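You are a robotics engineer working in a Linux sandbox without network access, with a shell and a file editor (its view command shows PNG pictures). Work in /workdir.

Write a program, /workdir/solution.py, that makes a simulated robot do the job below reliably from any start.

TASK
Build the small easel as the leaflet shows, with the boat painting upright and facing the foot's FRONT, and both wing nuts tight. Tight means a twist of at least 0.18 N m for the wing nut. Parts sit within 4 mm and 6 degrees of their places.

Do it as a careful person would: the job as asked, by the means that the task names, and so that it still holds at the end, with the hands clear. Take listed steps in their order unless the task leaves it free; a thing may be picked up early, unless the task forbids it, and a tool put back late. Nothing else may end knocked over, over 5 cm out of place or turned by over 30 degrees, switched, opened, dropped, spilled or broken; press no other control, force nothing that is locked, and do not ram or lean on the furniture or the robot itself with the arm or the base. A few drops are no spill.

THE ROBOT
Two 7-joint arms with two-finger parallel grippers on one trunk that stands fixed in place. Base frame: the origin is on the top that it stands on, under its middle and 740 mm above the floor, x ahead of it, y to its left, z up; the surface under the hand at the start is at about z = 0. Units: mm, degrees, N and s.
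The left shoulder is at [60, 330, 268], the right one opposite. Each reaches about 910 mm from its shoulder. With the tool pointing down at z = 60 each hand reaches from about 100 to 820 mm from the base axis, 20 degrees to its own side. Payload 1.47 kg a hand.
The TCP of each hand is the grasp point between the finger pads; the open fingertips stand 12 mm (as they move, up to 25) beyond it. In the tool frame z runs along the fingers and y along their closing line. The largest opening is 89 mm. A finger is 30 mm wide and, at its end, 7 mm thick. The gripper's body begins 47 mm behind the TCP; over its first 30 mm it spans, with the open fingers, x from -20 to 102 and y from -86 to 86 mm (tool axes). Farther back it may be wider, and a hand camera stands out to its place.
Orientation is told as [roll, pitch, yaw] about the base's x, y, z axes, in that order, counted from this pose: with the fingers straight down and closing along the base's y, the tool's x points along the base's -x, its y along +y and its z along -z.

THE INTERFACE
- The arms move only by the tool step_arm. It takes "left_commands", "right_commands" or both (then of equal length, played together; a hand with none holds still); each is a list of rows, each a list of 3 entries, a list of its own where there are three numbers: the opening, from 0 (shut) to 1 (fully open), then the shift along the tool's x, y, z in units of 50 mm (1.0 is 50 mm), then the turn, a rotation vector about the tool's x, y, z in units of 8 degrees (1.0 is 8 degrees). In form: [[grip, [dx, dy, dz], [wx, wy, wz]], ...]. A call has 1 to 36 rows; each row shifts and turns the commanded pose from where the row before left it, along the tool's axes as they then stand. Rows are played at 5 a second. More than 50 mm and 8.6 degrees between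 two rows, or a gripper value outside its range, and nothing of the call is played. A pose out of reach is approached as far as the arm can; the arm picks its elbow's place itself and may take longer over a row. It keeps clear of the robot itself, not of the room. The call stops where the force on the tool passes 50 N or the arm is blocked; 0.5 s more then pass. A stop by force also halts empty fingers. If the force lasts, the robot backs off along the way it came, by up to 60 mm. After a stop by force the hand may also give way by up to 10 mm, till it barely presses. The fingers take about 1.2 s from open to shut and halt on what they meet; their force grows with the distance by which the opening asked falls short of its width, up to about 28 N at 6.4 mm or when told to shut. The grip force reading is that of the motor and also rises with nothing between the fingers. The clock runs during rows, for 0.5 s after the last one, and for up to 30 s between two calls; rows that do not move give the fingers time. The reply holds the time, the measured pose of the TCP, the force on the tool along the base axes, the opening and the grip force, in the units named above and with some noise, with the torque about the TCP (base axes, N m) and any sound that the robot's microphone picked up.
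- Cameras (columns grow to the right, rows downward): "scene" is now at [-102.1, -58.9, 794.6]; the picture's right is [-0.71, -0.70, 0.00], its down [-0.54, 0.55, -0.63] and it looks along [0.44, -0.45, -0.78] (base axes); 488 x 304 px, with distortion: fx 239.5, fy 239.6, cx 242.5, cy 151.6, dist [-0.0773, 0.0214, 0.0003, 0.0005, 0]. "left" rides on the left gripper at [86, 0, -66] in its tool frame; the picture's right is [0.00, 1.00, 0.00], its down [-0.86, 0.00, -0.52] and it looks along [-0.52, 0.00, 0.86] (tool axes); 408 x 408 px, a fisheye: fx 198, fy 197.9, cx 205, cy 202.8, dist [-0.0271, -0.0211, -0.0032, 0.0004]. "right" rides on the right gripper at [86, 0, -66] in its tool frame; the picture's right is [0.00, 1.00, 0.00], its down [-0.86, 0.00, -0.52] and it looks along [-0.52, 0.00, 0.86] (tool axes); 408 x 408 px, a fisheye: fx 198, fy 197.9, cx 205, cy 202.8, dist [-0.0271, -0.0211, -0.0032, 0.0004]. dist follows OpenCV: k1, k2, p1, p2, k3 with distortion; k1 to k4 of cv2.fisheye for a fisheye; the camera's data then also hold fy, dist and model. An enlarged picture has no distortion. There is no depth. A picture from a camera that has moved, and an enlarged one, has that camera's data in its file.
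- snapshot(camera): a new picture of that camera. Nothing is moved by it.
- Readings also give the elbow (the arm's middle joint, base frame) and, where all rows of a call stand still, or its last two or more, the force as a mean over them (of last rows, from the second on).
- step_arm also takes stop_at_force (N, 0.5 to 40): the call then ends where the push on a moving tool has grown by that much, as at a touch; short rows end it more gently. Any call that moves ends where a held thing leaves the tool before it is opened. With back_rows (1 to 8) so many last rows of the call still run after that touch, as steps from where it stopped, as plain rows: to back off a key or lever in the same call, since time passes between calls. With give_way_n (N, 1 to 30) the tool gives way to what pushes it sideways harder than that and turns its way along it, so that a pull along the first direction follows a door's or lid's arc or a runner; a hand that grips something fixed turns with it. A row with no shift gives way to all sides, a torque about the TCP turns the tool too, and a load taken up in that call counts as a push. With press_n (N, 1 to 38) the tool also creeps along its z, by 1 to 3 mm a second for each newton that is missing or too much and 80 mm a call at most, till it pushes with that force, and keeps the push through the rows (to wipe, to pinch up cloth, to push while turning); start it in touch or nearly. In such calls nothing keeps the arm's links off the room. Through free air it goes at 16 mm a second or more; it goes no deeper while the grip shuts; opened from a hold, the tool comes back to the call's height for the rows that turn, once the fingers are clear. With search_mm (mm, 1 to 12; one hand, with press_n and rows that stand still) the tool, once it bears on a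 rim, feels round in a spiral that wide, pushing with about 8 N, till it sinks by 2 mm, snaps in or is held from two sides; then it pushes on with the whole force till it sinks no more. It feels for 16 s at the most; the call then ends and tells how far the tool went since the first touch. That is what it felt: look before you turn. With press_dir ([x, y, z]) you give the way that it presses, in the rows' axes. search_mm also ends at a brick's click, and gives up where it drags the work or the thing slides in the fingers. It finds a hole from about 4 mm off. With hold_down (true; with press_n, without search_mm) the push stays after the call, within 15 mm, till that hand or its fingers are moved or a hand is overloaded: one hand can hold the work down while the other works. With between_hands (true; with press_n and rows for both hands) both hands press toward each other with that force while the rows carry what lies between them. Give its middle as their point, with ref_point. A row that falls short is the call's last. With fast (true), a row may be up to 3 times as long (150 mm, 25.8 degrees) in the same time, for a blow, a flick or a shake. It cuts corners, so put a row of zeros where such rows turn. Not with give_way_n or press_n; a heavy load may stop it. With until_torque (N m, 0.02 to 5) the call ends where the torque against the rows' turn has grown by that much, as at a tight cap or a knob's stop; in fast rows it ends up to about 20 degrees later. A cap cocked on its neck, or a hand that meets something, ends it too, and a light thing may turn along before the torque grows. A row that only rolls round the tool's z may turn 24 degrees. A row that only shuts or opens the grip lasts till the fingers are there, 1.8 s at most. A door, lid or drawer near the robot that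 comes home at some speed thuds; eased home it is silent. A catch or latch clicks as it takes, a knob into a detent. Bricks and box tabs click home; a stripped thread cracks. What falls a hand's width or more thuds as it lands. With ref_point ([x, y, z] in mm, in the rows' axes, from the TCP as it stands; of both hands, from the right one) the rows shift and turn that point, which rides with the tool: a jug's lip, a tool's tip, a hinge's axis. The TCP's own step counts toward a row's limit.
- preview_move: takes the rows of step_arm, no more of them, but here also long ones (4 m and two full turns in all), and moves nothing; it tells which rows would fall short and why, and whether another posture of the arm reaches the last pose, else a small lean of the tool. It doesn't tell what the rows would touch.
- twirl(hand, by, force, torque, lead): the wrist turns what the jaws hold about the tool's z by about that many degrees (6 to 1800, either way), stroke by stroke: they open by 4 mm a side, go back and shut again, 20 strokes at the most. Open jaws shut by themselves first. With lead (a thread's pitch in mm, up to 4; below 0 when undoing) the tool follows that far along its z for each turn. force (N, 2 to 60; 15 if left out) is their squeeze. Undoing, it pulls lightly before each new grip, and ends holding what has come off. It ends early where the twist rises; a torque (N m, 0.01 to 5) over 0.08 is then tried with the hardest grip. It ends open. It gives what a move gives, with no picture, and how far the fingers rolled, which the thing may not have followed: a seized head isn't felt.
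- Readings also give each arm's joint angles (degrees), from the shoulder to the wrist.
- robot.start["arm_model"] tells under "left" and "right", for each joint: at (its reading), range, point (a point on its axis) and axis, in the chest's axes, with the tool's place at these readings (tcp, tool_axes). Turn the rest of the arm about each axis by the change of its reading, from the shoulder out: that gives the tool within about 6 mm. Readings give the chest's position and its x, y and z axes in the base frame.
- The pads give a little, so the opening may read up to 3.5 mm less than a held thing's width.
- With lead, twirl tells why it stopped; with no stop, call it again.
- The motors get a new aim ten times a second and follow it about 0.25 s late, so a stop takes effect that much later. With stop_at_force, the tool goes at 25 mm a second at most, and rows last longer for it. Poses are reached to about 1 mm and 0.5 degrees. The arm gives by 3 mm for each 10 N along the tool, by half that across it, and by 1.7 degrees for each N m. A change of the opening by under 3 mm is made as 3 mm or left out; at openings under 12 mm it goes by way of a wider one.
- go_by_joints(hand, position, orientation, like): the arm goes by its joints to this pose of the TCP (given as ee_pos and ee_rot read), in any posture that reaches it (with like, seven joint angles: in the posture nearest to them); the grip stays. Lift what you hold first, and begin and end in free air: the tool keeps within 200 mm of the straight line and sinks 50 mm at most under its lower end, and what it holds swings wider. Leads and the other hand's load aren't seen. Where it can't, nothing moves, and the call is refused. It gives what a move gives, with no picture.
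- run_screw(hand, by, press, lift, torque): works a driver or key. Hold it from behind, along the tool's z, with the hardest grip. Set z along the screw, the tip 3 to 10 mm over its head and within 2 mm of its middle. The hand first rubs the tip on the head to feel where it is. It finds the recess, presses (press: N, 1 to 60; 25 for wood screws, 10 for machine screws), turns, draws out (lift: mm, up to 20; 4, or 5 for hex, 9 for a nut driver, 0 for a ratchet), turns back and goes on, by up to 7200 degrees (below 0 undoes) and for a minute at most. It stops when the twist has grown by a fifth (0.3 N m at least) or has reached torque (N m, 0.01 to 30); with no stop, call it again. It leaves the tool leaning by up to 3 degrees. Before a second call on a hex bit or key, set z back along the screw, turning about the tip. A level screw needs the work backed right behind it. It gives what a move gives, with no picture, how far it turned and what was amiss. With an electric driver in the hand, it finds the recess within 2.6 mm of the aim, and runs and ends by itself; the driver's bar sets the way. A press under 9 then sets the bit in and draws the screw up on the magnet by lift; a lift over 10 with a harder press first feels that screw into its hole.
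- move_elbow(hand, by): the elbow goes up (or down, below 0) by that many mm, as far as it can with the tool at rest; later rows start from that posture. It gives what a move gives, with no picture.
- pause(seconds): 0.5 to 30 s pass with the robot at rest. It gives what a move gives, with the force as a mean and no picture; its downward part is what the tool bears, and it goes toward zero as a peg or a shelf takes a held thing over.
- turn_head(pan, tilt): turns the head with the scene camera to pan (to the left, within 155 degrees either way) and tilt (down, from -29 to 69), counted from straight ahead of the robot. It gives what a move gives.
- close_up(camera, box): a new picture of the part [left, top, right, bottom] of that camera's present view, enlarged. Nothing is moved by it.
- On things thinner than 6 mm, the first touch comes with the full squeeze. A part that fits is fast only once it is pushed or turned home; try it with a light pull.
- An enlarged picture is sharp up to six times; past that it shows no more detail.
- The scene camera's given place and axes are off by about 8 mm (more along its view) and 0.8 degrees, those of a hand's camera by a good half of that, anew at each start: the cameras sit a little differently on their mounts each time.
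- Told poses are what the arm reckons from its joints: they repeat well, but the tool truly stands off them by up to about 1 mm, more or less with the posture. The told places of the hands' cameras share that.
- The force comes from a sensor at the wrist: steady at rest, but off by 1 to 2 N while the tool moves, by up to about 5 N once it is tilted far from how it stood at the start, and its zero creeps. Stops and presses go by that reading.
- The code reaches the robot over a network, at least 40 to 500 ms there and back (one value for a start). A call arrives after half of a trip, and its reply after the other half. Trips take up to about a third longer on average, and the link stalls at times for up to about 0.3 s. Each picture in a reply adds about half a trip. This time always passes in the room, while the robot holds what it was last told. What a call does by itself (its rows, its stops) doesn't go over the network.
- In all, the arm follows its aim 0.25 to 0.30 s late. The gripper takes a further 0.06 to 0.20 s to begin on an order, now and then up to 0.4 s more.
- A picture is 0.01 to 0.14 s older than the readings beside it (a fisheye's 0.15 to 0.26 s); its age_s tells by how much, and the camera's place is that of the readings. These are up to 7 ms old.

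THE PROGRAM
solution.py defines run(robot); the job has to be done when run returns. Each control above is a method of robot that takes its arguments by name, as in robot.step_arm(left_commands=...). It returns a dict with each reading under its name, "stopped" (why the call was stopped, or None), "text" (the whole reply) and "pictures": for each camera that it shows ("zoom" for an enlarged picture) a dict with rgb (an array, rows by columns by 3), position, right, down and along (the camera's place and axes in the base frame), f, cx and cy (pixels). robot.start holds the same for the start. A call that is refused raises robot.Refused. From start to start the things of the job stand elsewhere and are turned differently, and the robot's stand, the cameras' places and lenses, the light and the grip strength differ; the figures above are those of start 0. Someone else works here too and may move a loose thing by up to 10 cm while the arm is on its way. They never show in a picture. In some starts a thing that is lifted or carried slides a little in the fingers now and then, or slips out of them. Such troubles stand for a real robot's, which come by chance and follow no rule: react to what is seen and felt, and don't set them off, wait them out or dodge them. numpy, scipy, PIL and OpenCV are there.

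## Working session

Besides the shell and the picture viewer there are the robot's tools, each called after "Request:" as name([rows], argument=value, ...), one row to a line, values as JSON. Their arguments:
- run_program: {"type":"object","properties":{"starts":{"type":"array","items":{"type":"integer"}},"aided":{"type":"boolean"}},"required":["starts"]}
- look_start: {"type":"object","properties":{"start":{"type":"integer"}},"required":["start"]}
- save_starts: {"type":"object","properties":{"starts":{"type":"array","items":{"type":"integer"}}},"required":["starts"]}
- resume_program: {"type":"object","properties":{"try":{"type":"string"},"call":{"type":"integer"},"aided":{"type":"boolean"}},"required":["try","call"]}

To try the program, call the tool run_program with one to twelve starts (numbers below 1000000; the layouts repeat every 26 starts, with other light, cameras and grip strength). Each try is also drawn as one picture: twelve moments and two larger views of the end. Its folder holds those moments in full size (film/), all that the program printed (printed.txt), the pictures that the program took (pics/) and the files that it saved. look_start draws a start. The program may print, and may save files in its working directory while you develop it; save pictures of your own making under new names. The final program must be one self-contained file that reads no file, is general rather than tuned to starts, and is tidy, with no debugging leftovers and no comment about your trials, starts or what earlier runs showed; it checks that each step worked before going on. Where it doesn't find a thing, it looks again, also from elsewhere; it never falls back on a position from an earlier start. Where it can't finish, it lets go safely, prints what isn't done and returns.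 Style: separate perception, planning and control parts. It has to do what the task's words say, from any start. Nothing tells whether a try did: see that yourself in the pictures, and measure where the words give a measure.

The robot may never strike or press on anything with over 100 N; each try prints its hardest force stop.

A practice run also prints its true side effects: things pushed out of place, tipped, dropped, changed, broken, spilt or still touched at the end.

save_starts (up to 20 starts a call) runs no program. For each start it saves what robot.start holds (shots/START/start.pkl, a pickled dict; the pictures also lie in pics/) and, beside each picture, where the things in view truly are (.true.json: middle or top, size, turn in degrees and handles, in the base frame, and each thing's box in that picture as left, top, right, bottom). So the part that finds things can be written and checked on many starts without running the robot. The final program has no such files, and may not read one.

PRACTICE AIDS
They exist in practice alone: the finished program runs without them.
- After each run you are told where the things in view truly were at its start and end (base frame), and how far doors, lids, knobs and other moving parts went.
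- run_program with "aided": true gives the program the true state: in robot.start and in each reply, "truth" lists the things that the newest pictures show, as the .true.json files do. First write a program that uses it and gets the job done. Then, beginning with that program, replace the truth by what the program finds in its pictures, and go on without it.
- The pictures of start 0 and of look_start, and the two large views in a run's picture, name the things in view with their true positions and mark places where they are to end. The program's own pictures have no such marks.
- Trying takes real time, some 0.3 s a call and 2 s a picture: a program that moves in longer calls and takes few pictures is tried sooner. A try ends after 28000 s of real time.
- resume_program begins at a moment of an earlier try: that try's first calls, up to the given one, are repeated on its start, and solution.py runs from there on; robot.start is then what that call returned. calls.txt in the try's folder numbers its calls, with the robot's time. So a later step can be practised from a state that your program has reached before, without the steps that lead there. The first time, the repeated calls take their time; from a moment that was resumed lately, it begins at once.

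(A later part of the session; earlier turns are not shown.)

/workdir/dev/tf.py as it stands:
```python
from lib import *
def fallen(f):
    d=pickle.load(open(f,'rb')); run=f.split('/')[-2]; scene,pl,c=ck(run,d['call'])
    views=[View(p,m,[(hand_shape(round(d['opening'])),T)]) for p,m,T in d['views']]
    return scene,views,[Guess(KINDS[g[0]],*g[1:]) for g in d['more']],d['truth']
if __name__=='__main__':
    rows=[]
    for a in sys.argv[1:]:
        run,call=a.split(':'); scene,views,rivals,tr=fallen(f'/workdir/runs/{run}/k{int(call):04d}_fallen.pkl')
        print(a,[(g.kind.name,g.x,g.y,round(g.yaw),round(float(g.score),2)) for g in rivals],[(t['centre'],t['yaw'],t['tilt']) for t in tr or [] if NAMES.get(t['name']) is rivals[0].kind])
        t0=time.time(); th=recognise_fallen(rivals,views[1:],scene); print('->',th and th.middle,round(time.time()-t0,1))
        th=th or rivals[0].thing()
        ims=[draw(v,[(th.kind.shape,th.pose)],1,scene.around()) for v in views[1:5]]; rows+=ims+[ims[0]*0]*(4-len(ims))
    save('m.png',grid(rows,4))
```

Request:
run_program(starts=[181,185,193,194,195,196,197,198,199,200,201,202])

```text
start 181: the program ran to its end; ended at 1603 s after 971 calls; force stops 0; side effects: none; picture: runs/067_start181/film.png
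truly, at the start (base frame, mm): easel foot middle [511.0, -196.0, 22.0], turned 130.0 degrees; notched back rail middle [348.0, 20.0, 13.0], turned -141.0 degrees; easel upright middle [556.0, -348.0, 7.0], turned 134.0 degrees; dipper cup middle [148.0, 90.0, 16.0], turned -78.0 degrees; easel upright middle [664.0, -362.0, 7.0], turned 143.0 degrees; dipper cup middle [101.0, -121.0, 16.0], turned -40.0 degrees; easel ledge middle [755.0, -455.0, 11.0], turned -155.0 degrees; small boat painting middle [257.0, -143.0, 68.0], turned 147.0 degrees; canvas clamp middle [421.0, -89.0, 11.0], turned -135.0 degrees; head rail middle [401.0, -17.0, 6.0], turned -136.0 degrees; wing nut middle [306.0, 116.0, 11.0], turned -161.0 degrees; wing nut middle [253.0, 38.0, 11.0], turned -140.0 degrees; leaflet middle [382.0, -549.0, 133.0], turned 143.0 degrees; canvas holder middle [257.0, -143.0, 15.0], turned 147.0 degrees
truly, at the end (base frame, mm): easel foot middle [509.0, -197.0, 22.0], turned 130.0 degrees; notched back rail middle [467.0, -233.0, 17.0], turned 130.0 degrees; easel upright middle [557.0, -248.0, 125.0], turned -52.0 degrees; dipper cup middle [148.0, 90.0, 16.0], turned -78.0 degrees; easel upright middle [469.0, -140.0, 125.0], turned 130.0 degrees; dipper cup middle [101.0, -121.0, 16.0], turned -40.0 degrees; easel ledge middle [523.0, -186.0, 55.0], turned 129.0 degrees; small boat painting middle [526.0, -184.0, 116.0], turned 129.0 degrees; canvas clamp middle [520.0, -189.0, 179.0], turned 129.0 degrees; head rail middle [513.0, -195.0, 227.0], turned 129.0 degrees; wing nut middle [557.0, -249.0, 243.0], turned -123.0 degrees; wing nut middle [263.0, 15.0, 7.0], turned -61.0 degrees; leaflet middle [382.0, -549.0, 133.0], turned 143.0 degrees
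[440] Setback: the wing nut is not where it was.
[630] Setback: the arm was stopped on its way: stopped (right hand): the held thing left the tool; the commanded pose is now the measured one.
[680] Setback: the arm has no way to fit the wing nut.
[711] Setback: the arm has no way to fit the wing nut.
[746] Setback: the arm has no way to fit the wing nut.
[777] Setback: the arm has no way to fit the wing nut.
[808] Setback: the arm has no way to fit the wing nut.
[843] Setback: the arm has no way to fit the wing nut.
[874] Setback: the arm has no way to fit the wing nut.
[905] Setback: the arm has no way to fit the wing nut.
[940] Setback: the arm has no way to fit the wing nut.
[971] Setback: the arm has no way to fit the wing nut.
[971] Not done: the wing nut is not fitted; the dipper cup is not fitted; the dipper cup is not fitted.

start 185: the program ran to its end; ended at 1272 s after 783 calls; force stops 0; side effects: none; picture: runs/067_start185/film.png
truly, at the start (base frame, mm): easel foot middle [566.0, -396.0, 22.0], turned 153.0 degrees; notched back rail middle [414.0, -114.0, 13.0], turned -143.0 degrees; easel upright middle [704.0, -473.0, 7.0], turned 132.0 degrees; dipper cup middle [243.0, -57.0, 16.0], turned -161.0 degrees; easel upright middle [741.0, -522.0, 7.0], turned 137.0 degrees; dipper cup middle [356.0, 79.0, 16.0], turned 128.0 degrees; easel ledge middle [797.0, -653.0, 11.0], turned 78.0 degrees; small boat painting middle [360.0, -324.0, 68.0], turned 97.0 degrees; canvas clamp middle [520.0, -208.0, 11.0], turned -140.0 degrees; head rail middle [492.0, -122.0, 6.0], turned -141.0 degrees; wing nut middle [329.0, -38.0, 11.0], turned -125.0 degrees; wing nut middle [444.0, 5.0, 11.0], turned -123.0 degrees; leaflet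 middle [450.0, -654.0, 133.0], turned 135.0 degrees; canvas holder middle [360.0, -324.0, 15.0], turned 97.0 degrees
truly, at the end (base frame, mm): easel foot middle [567.0, -399.0, 22.0], turned 152.0 degrees; notched back rail middle [540.0, -447.0, 17.0], turned 152.0 degrees; easel upright middle [631.0, -428.0, 125.0], turned 150.0 degrees; dipper cup middle [676.0, -435.0, 58.0], turned 75.0 degrees; easel upright middle [508.0, -362.0, 125.0], turned 151.0 degrees; dipper cup middle [478.0, -326.0, 58.0], turned 58.0 degrees; easel ledge middle [575.0, -383.0, 55.0], turned 152.0 degrees; small boat painting middle [578.0, -381.0, 116.0], turned 152.0 degrees; canvas clamp middle [574.0, -387.0, 179.0], turned 151.0 degrees; head rail middle [569.0, -394.0, 227.0], turned 152.0 degrees; wing nut middle [630.0, -428.0, 243.0], turned -137.0 degrees; wing nut middle [508.0, -362.0, 243.0], turned -117.0 degrees; leaflet middle [450.0, -654.0, 133.0], turned 135.0 degrees
[783] The easel is built, and both wing nuts are tight.

start 193: the program ran to its end; ended at 1293 s after 866 calls; force stops 0; side effects: none; picture: runs/067_start193/film.png
truly, at the start (base frame, mm): easel foot middle [617.0, -346.0, 22.0], turned 121.0 degrees; notched back rail middle [284.0, -128.0, 13.0], turned 118.0 degrees; easel upright middle [676.0, -510.0, 7.0], turned 135.0 degrees; dipper cup middle [174.0, -156.0, 16.0], turned 54.0 degrees; easel upright middle [785.0, -509.0, 7.0], turned 136.0 degrees; dipper cup middle [181.0, -391.0, 16.0], turned 154.0 degrees; easel ledge middle [762.0, -663.0, 11.0], turned -135.0 degrees; small boat painting middle [389.0, -380.0, 68.0], turned 135.0 degrees; canvas clamp middle [511.0, -209.0, 11.0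], turned -144.0 degrees; head rail middle [457.0, -148.0, 6.0], turned -146.0 degrees; wing nut middle [422.0, -100.0, 11.0], turned -120.0 degrees; wing nut middle [388.0, -30.0, 11.0], turned -96.0 degrees; leaflet middle [367.0, -670.0, 133.0], turned 142.0 degrees; canvas holder middle [389.0, -380.0, 15.0], turned 135.0 degrees
truly, at the end (base frame, mm): easel foot middle [619.0, -346.0, 22.0], turned 120.0 degrees; notched back rail middle [572.0, -374.0, 17.0], turned 120.0 degrees; easel upright middle [588.0, -283.0, 125.0], turned -61.0 degrees; dipper cup middle [580.0, -238.0, 58.0], turned 72.0 degrees; easel upright middle [659.0, -404.0, 125.0], turned -60.0 degrees; dipper cup middle [694.0, -434.0, 58.0], turned -67.0 degrees; easel ledge middle [635.0, -337.0, 55.0], turned 120.0 degrees; small boat painting middle [638.0, -336.0, 116.0], turned 120.0 degrees; canvas clamp middle [631.0, -339.0, 179.0], turned 120.0 degrees; head rail middle [623.0, -344.0, 227.0], turned 121.0 degrees; wing nut middle [588.0, -284.0, 243.0], turned -109.0 degrees; wing nut middle [659.0, -404.0, 243.0], turned -130.0 degrees; leaflet middle [367.0, -670.0, 133.0], turned 142.0 degrees; canvas holder middle [392.0, -377.0, 15.0], turned 138.0 degrees
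[762] Setback: the arm was stopped on its way: stopped (right hand): the held thing left the tool; the commanded pose is now the measured one.
[866] The easel is built, and both wing nuts are tight.

start 194: the program ran to its end; ended at 1589 s after 851 calls; force stops 0; side effects: none; picture: runs/067_start194/film.png
truly, at the start (base frame, mm): easel foot middle [586.0, -256.0, 22.0], turned 125.0 degrees; notched back rail middle [418.0, -46.0, 13.0], turned -119.0 degrees; easel upright middle [672.0, -379.0, 7.0], turned 133.0 degrees; dipper cup middle [158.0, -9.0, 16.0], turned -117.0 degrees; easel upright middle [757.0, -376.0, 7.0], turned 137.0 degrees; dipper cup middle [417.0, -337.0, 16.0], turned -33.0 degrees; easel ledge middle [783.0, -507.0, 11.0], turned -112.0 degrees; small boat painting middle [333.0, -175.0, 68.0], turned 150.0 degrees; canvas clamp middle [494.0, -91.0, 11.0], turned -142.0 degrees; head rail middle [738.0, -216.0, 6.0], turned 133.0 degrees; wing nut middle [408.0, 62.0, 9.0], turned -32.0 degrees; wing nut middle [265.0, -31.0, 9.0], turned -165.0 degrees; canvas holder middle [333.0, -175.0, 15.0], turned 150.0 degrees; leaflet middle [401.0, -594.0, 133.0], turned 133.0 degrees
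truly, at the end (base frame, mm): easel foot middle [586.0, -258.0, 22.0], turned 124.0 degrees; notched back rail middle [540.0, -289.0, 17.0], turned 124.0 degrees; easel upright middle [551.0, -198.0, 125.0], turned -56.0 degrees; dipper cup middle [666.0, -341.0, 58.0], turned 161.0 degrees; easel upright middle [629.0, -313.0, 125.0], turned -58.0 degrees; dipper cup middle [540.0, -153.0, 58.0], turned 26.0 degrees; easel ledge middle [600.0, -249.0, 55.0], turned 124.0 degrees; small boat painting middle [604.0, -246.0, 116.0], turned 124.0 degrees; canvas clamp middle [597.0, -251.0, 179.0], turned 124.0 degrees; head rail middle [590.0, -255.0, 227.0], turned 125.0 degrees; wing nut middle [551.0, -198.0, 243.0], turned 73.0 degrees; wing nut middle [629.0, -313.0, 243.0], turned 51.0 degrees; leaflet middle [401.0, -594.0, 133.0], turned 133.0 degrees
[851] The easel is built, and both wing nuts are tight.

start 195: the program ran to its end; ended at 1415 s after 806 calls; force stops 0; side effects: none; picture: runs/067_start195/film.png
truly, at the start (base frame, mm): easel foot middle [545.0, -270.0, 22.0], turned 159.0 degrees; notched back rail middle [217.0, -47.0, 13.0], turned -135.0 degrees; easel upright middle [683.0, -338.0, 7.0], turned 137.0 degrees; dipper cup middle [231.0, 48.0, 16.0], turned -90.0 degrees; easel upright middle [724.0, -384.0, 7.0], turned 131.0 degrees; dipper cup middle [178.0, 92.0, 16.0], turned -131.0 degrees; easel ledge middle [764.0, -537.0, 11.0], turned 70.0 degrees; small boat painting middle [292.0, -181.0, 68.0], turned 110.0 degrees; canvas clamp middle [468.0, -96.0, 11.0], turned -134.0 degrees; head rail middle [376.0, -35.0, 6.0], turned -120.0 degrees; wing nut middle [323.0, 81.0, 11.0], turned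 -138.0 degrees; wing nut middle [369.0, 59.0, 11.0], turned -130.0 degrees; leaflet middle [387.0, -548.0, 133.0], turned 127.0 degrees; canvas holder middle [292.0, -181.0, 15.0], turned 110.0 degrees
truly, at the end (base frame, mm): easel foot middle [548.0, -268.0, 22.0], turned 158.0 degrees; notched back rail middle [526.0, -319.0, 17.0], turned 157.0 degrees; easel upright middle [485.0, -237.0, 125.0], turned 157.0 degrees; dipper cup middle [451.0, -206.0, 58.0], turned -116.0 degrees; easel upright middle [614.0, -291.0, 125.0], turned -24.0 degrees; dipper cup middle [660.0, -293.0, 58.0], turned -176.0 degrees; easel ledge middle [554.0, -252.0, 55.0], turned 158.0 degrees; small boat painting middle [556.0, -250.0, 116.0], turned 157.0 degrees; canvas clamp middle [553.0, -256.0, 179.0], turned 157.0 degrees; head rail middle [549.0, -263.0, 227.0], turned 158.0 degrees; wing nut middle [614.0, -291.0, 243.0], turned -116.0 degrees; wing nut middle [485.0, -238.0, 243.0], turned -112.0 degrees; leaflet middle [387.0, -548.0, 133.0], turned 127.0 degrees
[182] Setback: the fingers met something over the upright.
[806] The easel is built, and both wing nuts are tight.

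start 196: the program ran to its end; ended at 1237 s after 769 calls; force stops 0; side effects: none; picture: runs/067_start196/film.png
truly, at the start (base frame, mm): easel foot middle [570.0, -256.0, 22.0], turned -172.0 degrees; notched back rail middle [389.0, -9.0, 13.0], turned -121.0 degrees; easel upright middle [695.0, -352.0, 7.0], turned 137.0 degrees; dipper cup middle [546.0, 33.0, 16.0], turned -132.0 degrees; easel upright middle [722.0, -409.0, 7.0], turned 138.0 degrees; dipper cup middle [432.0, -350.0, 16.0], turned -26.0 degrees; easel ledge middle [773.0, -505.0, 11.0], turned -153.0 degrees; small boat painting middle [301.0, -177.0, 68.0], turned 122.0 degrees; canvas clamp middle [652.0, -103.0, 11.0], turned -47.0 degrees; head rail middle [427.0, -88.0, 6.0], turned -131.0 degrees; wing nut middle [411.0, 121.0, 11.0], turned -169.0 degrees; wing nut middle [368.0, 70.0, 11.0], turned -132.0 degrees; leaflet middle [411.0, -587.0, 133.0], turned 138.0 degrees; canvas holder middle [301.0, -177.0, 15.0], turned 122.0 degrees
truly, at the end (base frame, mm): easel foot middle [536.0, -232.0, 22.0], turned 165.0 degrees; notched back rail middle [521.0, -285.0, 17.0], turned 165.0 degrees; easel upright middle [604.0, -245.0, 125.0], turned 164.0 degrees; dipper cup middle [431.0, -183.0, 58.0], turned -167.0 degrees; easel upright middle [470.0, -209.0, 125.0], turned 163.0 degrees; dipper cup middle [650.0, -241.0, 58.0], turned -78.0 degrees; easel ledge middle [540.0, -215.0, 55.0], turned 165.0 degrees; small boat painting middle [543.0, -212.0, 116.0], turned 165.0 degrees; canvas clamp middle [539.0, -219.0, 179.0], turned 165.0 degrees; head rail middle [537.0, -228.0, 227.0], turned 166.0 degrees; wing nut middle [470.0, -209.0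, 243.0], turned -111.0 degrees; wing nut middle [604.0, -245.0, 243.0], turned -145.0 degrees; leaflet middle [411.0, -587.0, 133.0], turned 138.0 degrees
[769] The easel is built, and both wing nuts are tight.

start 197: the program ran to its end; ended at 1578 s after 849 calls; force stops 0; side effects: none; picture: runs/067_start197/film.png
truly, at the start (base frame, mm): easel foot middle [578.0, -311.0, 22.0], turned -133.0 degrees; notched back rail middle [402.0, -37.0, 13.0], turned -133.0 degrees; easel upright middle [717.0, -386.0, 7.0], turned 148.0 degrees; dipper cup middle [171.0, -78.0, 16.0], turned -174.0 degrees; easel upright middle [710.0, -537.0, 7.0], turned 135.0 degrees; dipper cup middle [286.0, -30.0, 16.0], turned -48.0 degrees; easel ledge middle [784.0, -634.0, 11.0], turned 47.0 degrees; small boat painting middle [340.0, -288.0, 68.0], turned 127.0 degrees; canvas clamp middle [481.0, -184.0, 11.0], turned -128.0 degrees; head rail middle [404.0, -142.0, 6.0], turned -139.0 degrees; wing nut middle [399.0, 63.0, 11.0], turned -143.0 degrees; wing nut middle [350.0, 32.0, 9.0], turned 103.0 degrees; leaflet middle [361.0, -608.0, 133.0], turned 133.0 degrees; canvas holder middle [340.0, -288.0, 15.0], turned 127.0 degrees
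truly, at the end (base frame, mm): easel foot middle [577.0, -310.0, 22.0], turned -133.0 degrees; notched back rail middle [617.0, -348.0, 17.0], turned -133.0 degrees; easel upright middle [525.0, -358.0, 125.0], turned 45.0 degrees; dipper cup middle [484.0, -379.0, 58.0], turned 25.0 degrees; easel upright middle [621.0, -256.0, 125.0], turned -136.0 degrees; dipper cup middle [639.0, -213.0, 58.0], turned -41.0 degrees; easel ledge middle [564.0, -298.0, 55.0], turned -133.0 degrees; small boat painting middle [562.0, -295.0, 116.0], turned -133.0 degrees; canvas clamp middle [567.0, -300.0, 179.0], turned -133.0 degrees; head rail middle [574.0, -306.0, 227.0], turned -133.0 degrees; wing nut middle [621.0, -256.0, 243.0], turned -128.0 degrees; wing nut middle [525.0, -358.0, 243.0], turned 55.0 degrees; canvas holder middle [340.0, -288.0, 15.0], turned 127.0 degrees
[320] Setback: the ledge has moved between the fingers.
[849] The easel is built, and both wing nuts are tight.

start 198: the program ran to its end; ended at 1736 s after 1134 calls; force stops 0; side effects: none; picture: runs/067_start198/film.png
truly, at the start (base frame, mm): easel foot middle [613.0, -380.0, 22.0], turned -59.0 degrees; notched back rail middle [442.0, -113.0, 13.0], turned 27.0 degrees; easel upright middle [741.0, -461.0, 7.0], turned 137.0 degrees; dipper cup middle [646.0, -185.0, 16.0], turned -57.0 degrees; easel upright middle [800.0, -479.0, 7.0], turned 137.0 degrees; dipper cup middle [356.0, 26.0, 16.0], turned 32.0 degrees; easel ledge middle [835.0, -592.0, 11.0], turned -121.0 degrees; small boat painting middle [369.0, -319.0, 68.0], turned 139.0 degrees; canvas clamp middle [509.0, -222.0, 11.0], turned -131.0 degrees; head rail middle [246.0, -191.0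, 6.0], turned 30.0 degrees; wing nut middle [442.0, -7.0, 9.0], turned 139.0 degrees; wing nut middle [355.0, -59.0, 9.0], turned -30.0 degrees; leaflet middle [443.0, -643.0, 133.0], turned 143.0 degrees; canvas holder middle [369.0, -319.0, 15.0], turned 139.0 degrees
truly, at the end (base frame, mm): easel foot middle [616.0, -380.0, 22.0], turned -59.0 degrees; notched back rail middle [663.0, -352.0, 17.0], turned -59.0 degrees; easel upright middle [576.0, -323.0, 125.0], turned -60.0 degrees; dipper cup middle [540.0, -293.0, 58.0], turned -82.0 degrees; easel upright middle [647.0, -443.0, 125.0], turned -61.0 degrees; dipper cup middle [656.0, -488.0, 58.0], turned -23.0 degrees; easel ledge middle [600.0, -390.0, 55.0], turned -59.0 degrees; small boat painting middle [596.0, -391.0, 116.0], turned -59.0 degrees; canvas clamp middle [604.0, -387.0, 187.0], turned 121.0 degrees; head rail middle [612.0, -383.0, 227.0], turned -59.0 degrees; wing nut middle [647.0, -443.0, 243.0], turned -134.0 degrees; wing nut middle [576.0, -323.0, 243.0], turned -128.0 degrees; canvas holder middle [369.0, -319.0, 15.0], turned 139.0 degrees; leaflet middle [443.0, -643.0, 133.0], turned 143.0 degrees
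[136] Setback: the wing nut is not between the fingers.
[441] Setback: the arm was stopped on its way: stopped (right hand): the held thing left the tool; the commanded pose is now the measured one.
[588] Setback: the arm was stopped on its way: stopped (right hand): the held thing left the tool; the commanded pose is now the measured one.
[667] Setback: the wing nut is not between the fingers.
[989] Setback: the arm was stopped on its way: stopped (right hand): the held thing left the tool; the commanded pose is now the measured one.
[1134] The easel is built, and both wing nuts are tight.

start 199: the program ran to its end; ended at 1138 s after 762 calls; force stops 0; side effects: none; picture: runs/067_start199/film.png
truly, at the start (base frame, mm): easel foot middle [514.0, -213.0, 22.0], turned 45.0 degrees; notched back rail middle [324.0, 50.0, 13.0], turned -142.0 degrees; easel upright middle [628.0, -288.0, 7.0], turned 138.0 degrees; dipper cup middle [188.0, 96.0, 16.0], turned 49.0 degrees; easel upright middle [665.0, -325.0, 7.0], turned 135.0 degrees; dipper cup middle [306.0, 231.0, 16.0], turned -57.0 degrees; easel ledge middle [775.0, -395.0, 11.0], turned -116.0 degrees; small boat painting middle [231.0, -91.0, 68.0], turned 103.0 degrees; canvas clamp middle [424.0, -20.0, 11.0], turned -132.0 degrees; head rail middle [618.0, -102.0, 6.0], turned -37.0 degrees; wing nut middle [438.0, 95.0, 9.0], turned -137.0 degrees; wing nut middle [250.0, 67.0, 11.0], turned -88.0 degrees; leaflet middle [408.0, -493.0, 133.0], turned 156.0 degrees; canvas holder middle [231.0, -91.0, 15.0], turned 103.0 degrees
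truly, at the end (base frame, mm): easel foot middle [517.0, -215.0, 22.0], turned 44.0 degrees; notched back rail middle [479.0, -175.0, 17.0], turned -136.0 degrees; easel upright middle [471.0, -267.0, 125.0], turned 42.0 degrees; dipper cup middle [614.0, -149.0, 58.0], turned 54.0 degrees; easel upright middle [571.0, -169.0, 125.0], turned -137.0 degrees; dipper cup middle [452.0, -308.0, 58.0], turned -113.0 degrees; easel ledge middle [530.0, -227.0, 55.0], turned 44.0 degrees; small boat painting middle [534.0, -229.0, 116.0], turned 45.0 degrees; canvas clamp middle [527.0, -224.0, 179.0], turned 44.0 degrees; head rail middle [522.0, -219.0, 227.0], turned 45.0 degrees; wing nut middle [471.0, -267.0, 243.0], turned -104.0 degrees; wing nut middle [571.0, -169.0, 243.0], turned -104.0 degrees; leaflet middle [408.0, -493.0, 133.0], turned 156.0 degrees
[762] The easel is built, and both wing nuts are tight.

start 200: the program ran to its end; ended at 1147 s after 755 calls; force stops 0; side effects: none; picture: runs/067_start200/film.png
truly, at the start (base frame, mm): easel foot middle [572.0, -278.0, 22.0], turned 153.0 degrees; notched back rail middle [418.0, -3.0, 13.0], turned 49.0 degrees; easel upright middle [692.0, -358.0, 7.0], turned 137.0 degrees; dipper cup middle [274.0, -16.0, 16.0], turned 71.0 degrees; easel upright middle [766.0, -376.0, 7.0], turned 140.0 degrees; dipper cup middle [167.0, -160.0, 16.0], turned -51.0 degrees; easel ledge middle [821.0, -495.0, 11.0], turned 68.0 degrees; small boat painting middle [322.0, -194.0, 68.0], turned 163.0 degrees; canvas clamp middle [534.0, -88.0, 11.0], turned -136.0 degrees; head rail middle [452.0, -62.0, 6.0], turned -133.0 degrees; wing nut middle [385.0, 93.0, 11.0], turned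 -136.0 degrees; wing nut middle [358.0, 18.0, 11.0], turned -94.0 degrees; leaflet middle [446.0, -521.0, 133.0], turned 141.0 degrees; canvas holder middle [322.0, -194.0, 15.0], turned 163.0 degrees
truly, at the end (base frame, mm): easel foot middle [572.0, -280.0, 22.0], turned 152.0 degrees; notched back rail middle [546.0, -328.0, 17.0], turned -28.0 degrees; easel upright middle [513.0, -243.0, 125.0], turned 150.0 degrees; dipper cup middle [482.0, -208.0, 58.0], turned 90.0 degrees; easel upright middle [636.0, -309.0, 125.0], turned -28.0 degrees; dipper cup middle [682.0, -316.0, 58.0], turned 179.0 degrees; easel ledge middle [580.0, -264.0, 55.0], turned 152.0 degrees; small boat painting middle [583.0, -261.0, 116.0], turned 152.0 degrees; canvas clamp middle [579.0, -268.0, 179.0], turned 152.0 degrees; head rail middle [574.0, -277.0, 227.0], turned 153.0 degrees; wing nut middle [513.0, -244.0, 243.0], turned -116.0 degrees; wing nut middle [636.0, -309.0, 243.0], turned -120.0 degrees; leaflet middle [446.0, -521.0, 133.0], turned 141.0 degrees
[755] The easel is built, and both wing nuts are tight.

start 201: the program ran to its end; ended at 1244 s after 758 calls; force stops 0; side effects: none; picture: runs/067_start201/film.png
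truly, at the start (base frame, mm): easel foot middle [622.0, -222.0, 22.0], turned 145.0 degrees; notched back rail middle [322.0, 132.0, 13.0], turned -141.0 degrees; easel upright middle [710.0, -348.0, 7.0], turned 135.0 degrees; dipper cup middle [438.0, 60.0, 16.0], turned 141.0 degrees; easel upright middle [736.0, -395.0, 7.0], turned 135.0 degrees; dipper cup middle [308.0, -64.0, 16.0], turned -111.0 degrees; easel ledge middle [742.0, -510.0, 11.0], turned -125.0 degrees; small boat painting middle [363.0, -180.0, 68.0], turned 130.0 degrees; canvas clamp middle [513.0, -84.0, 11.0], turned -155.0 degrees; head rail middle [442.0, -39.0, 6.0], turned -135.0 degrees; wing nut middle [410.0, 134.0, 11.0], turned -153.0 degrees; wing nut middle [309.0, 32.0, 11.0], turned -135.0 degrees; leaflet middle [370.0, -561.0, 133.0], turned 132.0 degrees; canvas holder middle [363.0, -180.0, 15.0], turned 130.0 degrees
truly, at the end (base frame, mm): easel foot middle [626.0, -222.0, 22.0], turned 145.0 degrees; notched back rail middle [594.0, -267.0, 17.0], turned 145.0 degrees; easel upright middle [571.0, -178.0, 125.0], turned -36.0 degrees; dipper cup middle [544.0, -141.0, 58.0], turned 105.0 degrees; easel upright middle [686.0, -258.0, 125.0], turned -37.0 degrees; dipper cup middle [729.0, -271.0, 58.0], turned 128.0 degrees; easel ledge middle [636.0, -208.0, 55.0], turned 145.0 degrees; small boat painting middle [639.0, -205.0, 116.0], turned 145.0 degrees; canvas clamp middle [634.0, -211.0, 179.0], turned 145.0 degrees; head rail middle [629.0, -218.0, 227.0], turned 146.0 degrees; wing nut middle [686.0, -258.0, 243.0], turned -109.0 degrees; wing nut middle [571.0, -178.0, 243.0], turned -105.0 degrees
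[758] The easel is built, and both wing nuts are tight.

start 202: the program ran to its end; ended at 3943 s after 2018 calls; force stops 3, the hardest at 50 N; side effects: none; picture: runs/067_start202/film.png
truly, at the start (base frame, mm): easel foot middle [532.0, -280.0, 22.0], turned 127.0 degrees; notched back rail middle [651.0, -132.0, 13.0], turned 120.0 degrees; easel upright middle [714.0, -315.0, 7.0], turned 126.0 degrees; dipper cup middle [225.0, 104.0, 16.0], turned -47.0 degrees; easel upright middle [745.0, -386.0, 7.0], turned 135.0 degrees; dipper cup middle [180.0, 45.0, 16.0], turned -55.0 degrees; easel ledge middle [835.0, -466.0, 11.0], turned 73.0 degrees; small boat painting middle [291.0, -167.0, 68.0], turned 114.0 degrees; canvas clamp middle [503.0, -65.0, 11.0], turned -145.0 degrees; head rail middle [418.0, -18.0, 6.0], turned -146.0 degrees; wing nut middle [432.0, 116.0, 11.0], turned -159.0 degrees; wing nut middle [341.0, 65.0, 11.0], turned -96.0 degrees; leaflet middle [395.0, -522.0, 133.0], turned 143.0 degrees; canvas holder middle [291.0, -167.0, 15.0], turned 114.0 degrees
truly, at the end (base frame, mm): easel foot middle [534.0, -279.0, 22.0], turned 127.0 degrees; notched back rail middle [490.0, -312.0, 17.0], turned 127.0 degrees; easel upright middle [580.0, -332.0, 125.0], turned -54.0 degrees; dipper cup middle [225.0, 104.0, 16.0], turned -47.0 degrees; easel upright middle [495.0, -220.0, 125.0], turned 127.0 degrees; dipper cup middle [180.0, 45.0, 16.0], turned -55.0 degrees; easel ledge middle [548.0, -268.0, 55.0], turned 127.0 degrees; small boat painting middle [550.0, -266.0, 116.0], turned 127.0 degrees; canvas clamp middle [545.0, -271.0, 179.0], turned 127.0 degrees; head rail middle [536.0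, -276.0, 227.0], turned 127.0 degrees; wing nut middle [580.0, -332.0, 243.0], turned -124.0 degrees; wing nut middle [438.0, 38.0, 11.0], turned 133.0 degrees; leaflet middle [395.0, -522.0, 133.0], turned 143.0 degrees
[424] Setback: the wing nut is not where it was.
[495] Setback: the arm was stopped on its way: stopped (right hand): the held thing left the tool; the commanded pose is now the measured one.
[755] Setback: no loose wing nut is in sight.
[926] Setback: no loose wing nut is in sight.
[985] Setback: the arm was stopped on its way: stopped (right hand): the force on the tool passed its limit at 50 N (the readings are from after the stop); the commanded pose is now the measured one.
[1125] Setback: no loose wing nut is in sight.
[1302] Setback: no loose wing nut is in sight.
[1481] Setback: no loose wing nut is in sight.
[1535] Setback: the arm was stopped on its way: stopped (right hand): the force on the tool passed its limit at 50 N (the readings are from after the stop); the commanded pose is now the measured one.
[1650] Setback: the arm was stopped on its way: stopped (right hand): the force on the tool passed its limit at 50 N (the readings are from after the stop); the commanded pose is now the measured one.
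[1702] Setback: the arm was stopped on its way: stopped (right hand): the arm was blocked (forearm on something outside); the commanded pose is now the measured one.
[1843] Setback: no loose wing nut is in sight.
[2018] Setback: no loose wing nut is in sight.
[2018] Not done: the wing nut is not fitted; the dipper cup is not fitted; the dipper cup is not fitted.
```

```bash
cd /workdir/dev; f(){ grep -v '^    \[\|stroke\|tighten\|socket\|hold#\|^final\|confirm\|^Setback' ../runs/067_start$1/log.txt | cut -c1-170; }; f 198 | grep -v 'sight#.*sup \(1.00\|0.9\)' | awk '/\[441\]/,/\[760\]/' | head -120
```

```text
[441] SETBACK the arm was stopped on its way: stopped (right hand): the held thing left the tool; the commanded pose is now the measured one stopped (right hand): the hel
       canvas clamp sup 0.97 merit 0.717 low 0.2 [ 465. -268.   19.] [-0.16  0.05  0.99]
       canvas clamp sup 0.98 merit 0.717 low 0.2 [ 465. -268.   19.] [-0.16  0.04  0.99]
       canvas clamp sup 0.98 merit 0.716 low 0.2 [ 465. -268.   19.] [-0.16  0.05  0.99]
       canvas clamp sup 0.90 merit 0.605 low 0.5 [ 466. -267.   27.] [ 0.16  0.03 -0.99]
       canvas clamp sup 0.65 merit 0.461 low 2.8 [ 458. -281.   22.] [-0.16  0.04  0.99]
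       canvas clamp sup 0.98 merit 0.717 low 0.2 [ 465. -268.   19.] [-0.16  0.05  0.99]
       canvas clamp sup 0.98 merit 0.717 low 0.2 [ 465. -268.   19.] [-0.16  0.05  0.99]
       canvas clamp sup 0.98 merit 0.716 low 0.2 [ 465. -268.   19.] [-0.16  0.05  0.99]
       canvas clamp sup 0.90 merit 0.604 low 0.5 [ 466. -267.   27.] [ 0.16  0.03 -0.99]
       canvas clamp sup 0.64 merit 0.465 low 2.7 [ 458. -281.   22.] [-0.16  0.04  0.99]
[468] fallen canvas clamp 0.81 2 (array([ 465., -268.,   19.]), array([-0.16,  0.05,  0.99]))
[485] plan canvas clamp 4.0 6.98 55 [  4.  -1.   0. 142.  10.  38. -66.] [  1.   5.   0. 103. -14.  66.  64.]
[498] sight#44 canvas clamp sup 0.89 n 165 [ 0.11  0.11  0.18 -0.06  0.02 -0.02]
[500] closed 46.1 [ 0.3 -0.2  0.7] [-0.41  0.2  -0.18  0.01  0.25  0.07]
[515] SLID#47 canvas clamp sup 0.96 n 166 [-0.4  -0.86  0.32 -0.06 -0.65 -0.1 ]
[519] down [ 0.61  0.96 -0.95  0.04  0.05  0.19] [-0.4  0.   3.8] [0.12 0.1  0.  ]
[527] plan head rail 0.0 1.96 46 [ 37. -34.   0. 174.  -0.  40.   7.] [-5. 15.  0. 87. -0. 78. 53.]
[543] closed 24.0 [ 0.6 -0.1  0.4] [ 0.09  0.07 -0.88  0.11 -0.03 -0.  ]
[562] down [ 0.6   0.7  -0.85  0.4  -0.02 -0.05] [-0.2  0.2  4.8] [0.04 0.14 0.  ]
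[570] plan wing nut 0.0 0.39 26 [  42.    0.    0.  142.   -0.   38. -113.] [-11.  26.   0.  70.  -0.  84. -92.]
[585] closed 4.0 [0.3 0.1 0.4] [ 0.4  -0.02 -0.51  0.   -0.01 -0.09]
[588] SETBACK the arm was stopped on its way: stopped (right hand): the held thing left the tool; the commanded pose is now the measured one stopped (right hand): the hel
       wing nut sup 0.90 merit 0.589 low 0.3 [ 521. -111.    9.] [-0.35  0.94 -0.  ]
       wing nut sup 0.89 merit 0.581 low 0.2 [ 521. -111.    9.] [-0.35  0.94 -0.  ]
       wing nut sup 0.75 merit 0.413 low 1.2 [ 521. -111.   10.] [-0.21  0.98  0.04]
       wing nut sup 0.70 merit 0.396 low 0.5 [ 521. -111.    9.] [-0.18  0.98 -0.01]
       wing nut sup 0.89 merit 0.592 low 0.3 [ 521. -111.    9.] [-0.35  0.94 -0.  ]
       wing nut sup 0.90 merit 0.589 low 0.3 [ 521. -111.    9.] [-0.35  0.94 -0.  ]
       wing nut sup 0.90 merit 0.596 low 0.3 [ 521. -111.    9.] [-0.35  0.94 -0.  ]
       wing nut sup 0.90 merit 0.597 low 0.3 [ 521. -111.    9.] [-0.35  0.94 -0.  ]
[622] fallen wing nut 0.75 3 (array([ 521., -111.,    8.]), array([-0.35,  0.94, -0.  ]))
[641] move wing nut False 4.55 [  26.   18.    0.  120.   -0.   42. -152.]
[658] closed 37.1 [ 0.5 -0.1  0.8] [-0.05 -0.06 -0.25 -0.1  -0.    0.36]
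[667] SETBACK the wing nut is not between the fingers None [303.5 147.5  26.6] 14.7
       wing nut sup 0.84 merit 0.543 low 0.6 [310. 144.  11.] [ 0. -0.  1.]
       wing nut sup 0.86 merit 0.538 low 0.6 [310. 144.  11.] [-0. -0.  1.]
       wing nut sup 0.84 merit 0.534 low 0.6 [310. 144.  11.] [0. 0. 1.]
       wing nut sup 0.84 merit 0.544 low 0.5 [310. 144.  11.] [ 0. -0.  1.]
       wing nut sup 0.82 merit 0.551 low 0.5 [310. 145.  11.] [ 0. -0.  1.]
       wing nut sup 0.83 merit 0.549 low 0.5 [310. 145.  11.] [-0.  0.  1.]
[699] fallen wing nut 0.64 2 (array([310., 145.,  11.]), array([ 0., -0.,  1.]))
[717] plan wing nut 0.0 0.82 26 [ 62.  22.   0. 112.  -0.  46. -81.] [  1.   7.   0.  96.  -0.  77. -81.]
[732] closed 4.0 [0.2 0.  0.7] [ 0.72 -0.08  0.21 -0.1   0.    0.04]
[749] down [ 0.27 -0.77  0.57 -0.09  0.07  0.24] [-0.3  0.   5.8] [-0.06  0.04  0.  ]
[752] SLID#66 wing nut sup 0.96 n 62 [-0.11 -0.51  0.47  0.03  0.02 -0.11]
[830] sight#67 wing nut sup 0.89 n 279 [ 1.63  1.39 -0.17  0.   -0.   -6.85]
[830] plan wing nut 0.0 0.9 26 [ 38.  16.   0. 121.   0.  43.  -2.] [-11.  26.   0.  70.  -0.  84. -92.]
[846] closed 4.0 [ 0.4 -0.2  0.6] [ 0.36  0.05  0.17 -0.    0.   -0.29]
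[864] down [-0.28  0.76  0.44  0.21  0.05 -0.15] [0.  0.  5.3] [0.02 0.05 0.01]
[953] sight#73 wing nut sup 0.40 n 169 [ 1.88  0.52 -0.06  0.    0.    2.35]
[971] plan dipper cup 1.0 1.41 59 [ 24.  32.   0.  98. -38.  54. -71.] [ 17.  20.   0. 110. -29.  67. -48.]
[987] closed 36.8 [-0.6  0.4  0.8] [ 0.51 -0.49 -0.85  0.18 -0.15  0.26]
[989] SETBACK the arm was stopped on its way: stopped (right hand): the held thing left the tool; the commanded pose is now the measured one stopped (right hand): the hel
       dipper cup sup 0.91 merit 0.679 low 0.6 [ 647. -183.   17.] [-0. -0.  1.]
       dipper cup sup 0.89 merit 0.677 low 0.6 [ 647. -183.   17.] [-0.  0.  1.]
[1018] fallen dipper cup 0.72 2 (array([ 647., -183.,   16.]), array([-0., -0.,  1.]))
[1037] plan dipper cup 1.0 1.41 59 [ 22.  26.   0. 109. -45.  40. -83.] [ 18.  13.   0. 121. -37.  56. -59.]
[1045] sight#76 dipper cup sup 0.87 n 256 [ 0.23 -0.35 -0.12 -0.01 -0.01 -0.13]
[1053] closed 36.8 [-0.6  0.1  1.2] [-0.08 -0.35 -0.21 -0.24  0.16 -0.8 ]
[1066] down [ 0.32 -0.06  0.2  -0.06 -0.13  0.16] [-0.3  0.1  0.9] [ 0.03 -0.02  0.03]
[1072] sight#81 dipper cup sup 0.87 n 209 [ 0.48  0.79 -0.02 -0.    0.   -0.2 ]
[1072] plan dipper cup 1.0 1.3 59 [ 38.  21.   0. 113.  28.  66.  43.] [-25.  53.   0.  55.  24.  90.  50.]
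[1079] sight#82 dipper cup sup 0.83 n 250 [-0.03 -0.64 -0.4  -0.   -0.01 -0.15]
[1087] closed 36.5 [-0.1  0.1  1.4] [ 1.47  0.15 -1.29  0.54  0.03  0.96]
resync 1.14 0.14
[1110] down [ 0.39 -0.09  0.25  0.1  -0.1   0.05] [-0.4  0.7  1.2] [-0.14 -0.03 -0.02]
[1116] sight#87 dipper cup sup 0.88 n 223 [ 0.17  0.19  0.09 -0.    0.    0.33]
The easel is built, and both wing nuts are tight.
```

```bash
cd /workdir/dev; grep 'final canvas' ../runs/067_start198/log.txt;  grep -n 'clamp' ../runs/067_start198/log.txt | grep -v merit | cut -c1-170
```

```text
final canvas clamp 6 0.77 1053 [-0.2  0.2  0.2  0.1 -0.1  0.3] False
final canvas clamp 6 0.79 1078 [-0.3  0.2  0.2  0.1 -0.1  0.2] False
final canvas clamp 6 0.78 1052 [-0.4  0.1  0.1  0.2 -0.  -0.1] False
final canvas clamp 6 0.79 1066 [-0.6  0.1 -0.   0.2 -0.1 -0.2] False
final canvas clamp 6 0.77 1051 [-0.5 -0.1  0.2  0.1 -0.1 -0.1] False
89:[424] plan canvas clamp 2.0 2.3 68 [ 17.  20.   0. 115.  -9.  58. -26.] [  -1.    6.    0.  101.  -14.   65. -117.]
90:[431] sight#41 canvas clamp sup 1.00 n 363 [-0.36 -0.99 -0.31  0.05 -0.04 -0.19]
91:[437] sight#42 canvas clamp sup 0.95 n 170 [-0.17  0.19 -0.31 -0.02  0.03 -0.03]
105:[468] fallen canvas clamp 0.81 2 (array([ 465., -268.,   19.]), array([-0.16,  0.05,  0.99]))
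111:[485] plan canvas clamp 4.0 6.98 55 [  4.  -1.   0. 142.  10.  38. -66.] [  1.   5.   0. 103. -14.  66.  64.]
112:[492] sight#43 canvas clamp sup 0.95 n 348 [-0.35 -0.18 -0.25  0.   -0.01 -0.09]
113:[498] sight#44 canvas clamp sup 0.89 n 165 [ 0.11  0.11  0.18 -0.06  0.02 -0.02]
118:[515] SLID#47 canvas clamp sup 0.96 n 166 [-0.4  -0.86  0.32 -0.06 -0.65 -0.1 ]
121:[522] hold#48 canvas clamp sup 0.82 n 134 [-0.16  0.19 -0.19 -0.01  0.1   0.  ]
122:[527] sight#49 canvas clamp sup 0.96 n 260 [ 0.16 -0.12 -0.27 -0.02 -0.01  0.26]
158:final canvas clamp 6 0.77 1053 [-0.2  0.2  0.2  0.1 -0.1  0.3] False
180:final canvas clamp 6 0.79 1078 [-0.3  0.2  0.2  0.1 -0.1  0.2] False
264:final canvas clamp 6 0.78 1052 [-0.4  0.1  0.1  0.2 -0.  -0.1] False
282:final canvas clamp 6 0.79 1066 [-0.6  0.1 -0.   0.2 -0.1 -0.2] False
317:final canvas clamp 6 0.77 1051 [-0.5 -0.1  0.2  0.1 -0.1 -0.1] False
```

```bash
cd /workdir/dev; python tf.py 067_start198:468 | cut -c1-200 | tail -3; cat util.py | head -30
```

```text
       canvas clamp sup 0.90 merit 0.604 low 0.5 [ 466. -267.   27.] [ 0.16  0.03 -0.99]
       canvas clamp sup 0.64 merit 0.465 low 2.7 [ 458. -281.   22.] [-0.16  0.04  0.99]
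-> [ 465.01 -267.99   19.14] 12.6
import json,cv2,numpy as np,glob,os,sys
np.set_printoptions(precision=2,suppress=True,linewidth=170)
def load(run,i):
    f=glob.glob(f'/workdir/runs/{run}*/pics/{i:03d}_*.png')[0] if isinstance(i,int) else glob.glob(f'/workdir/runs/{run}*/pics/{i}.png')[0]
    d=json.load(open(f[:-4]+'.json'))
    d={k:(np.array(v) if isinstance(v,list) else v) for k,v in d.items()}
    d['rgb']=cv2.imread(f)[:,:,::-1].copy(); return d
def grid(ims,cols):
    H=max(i.shape[0] for i in ims);W=max(i.shape[1] for i in ims)
    ims=[cv2.copyMakeBorder(i,0,H-i.shape[0],0,W-i.shape[1],0) for i in ims]
    while len(ims)%cols: ims.append(ims[0]*0)
    return np.vstack([np.hstack(ims[i:i+cols]) for i in range(0,len(ims),cols)])
def save(f,im): cv2.imwrite('/workdir/dev/'+f,np.ascontiguousarray(im[:,:,::-1]))
```

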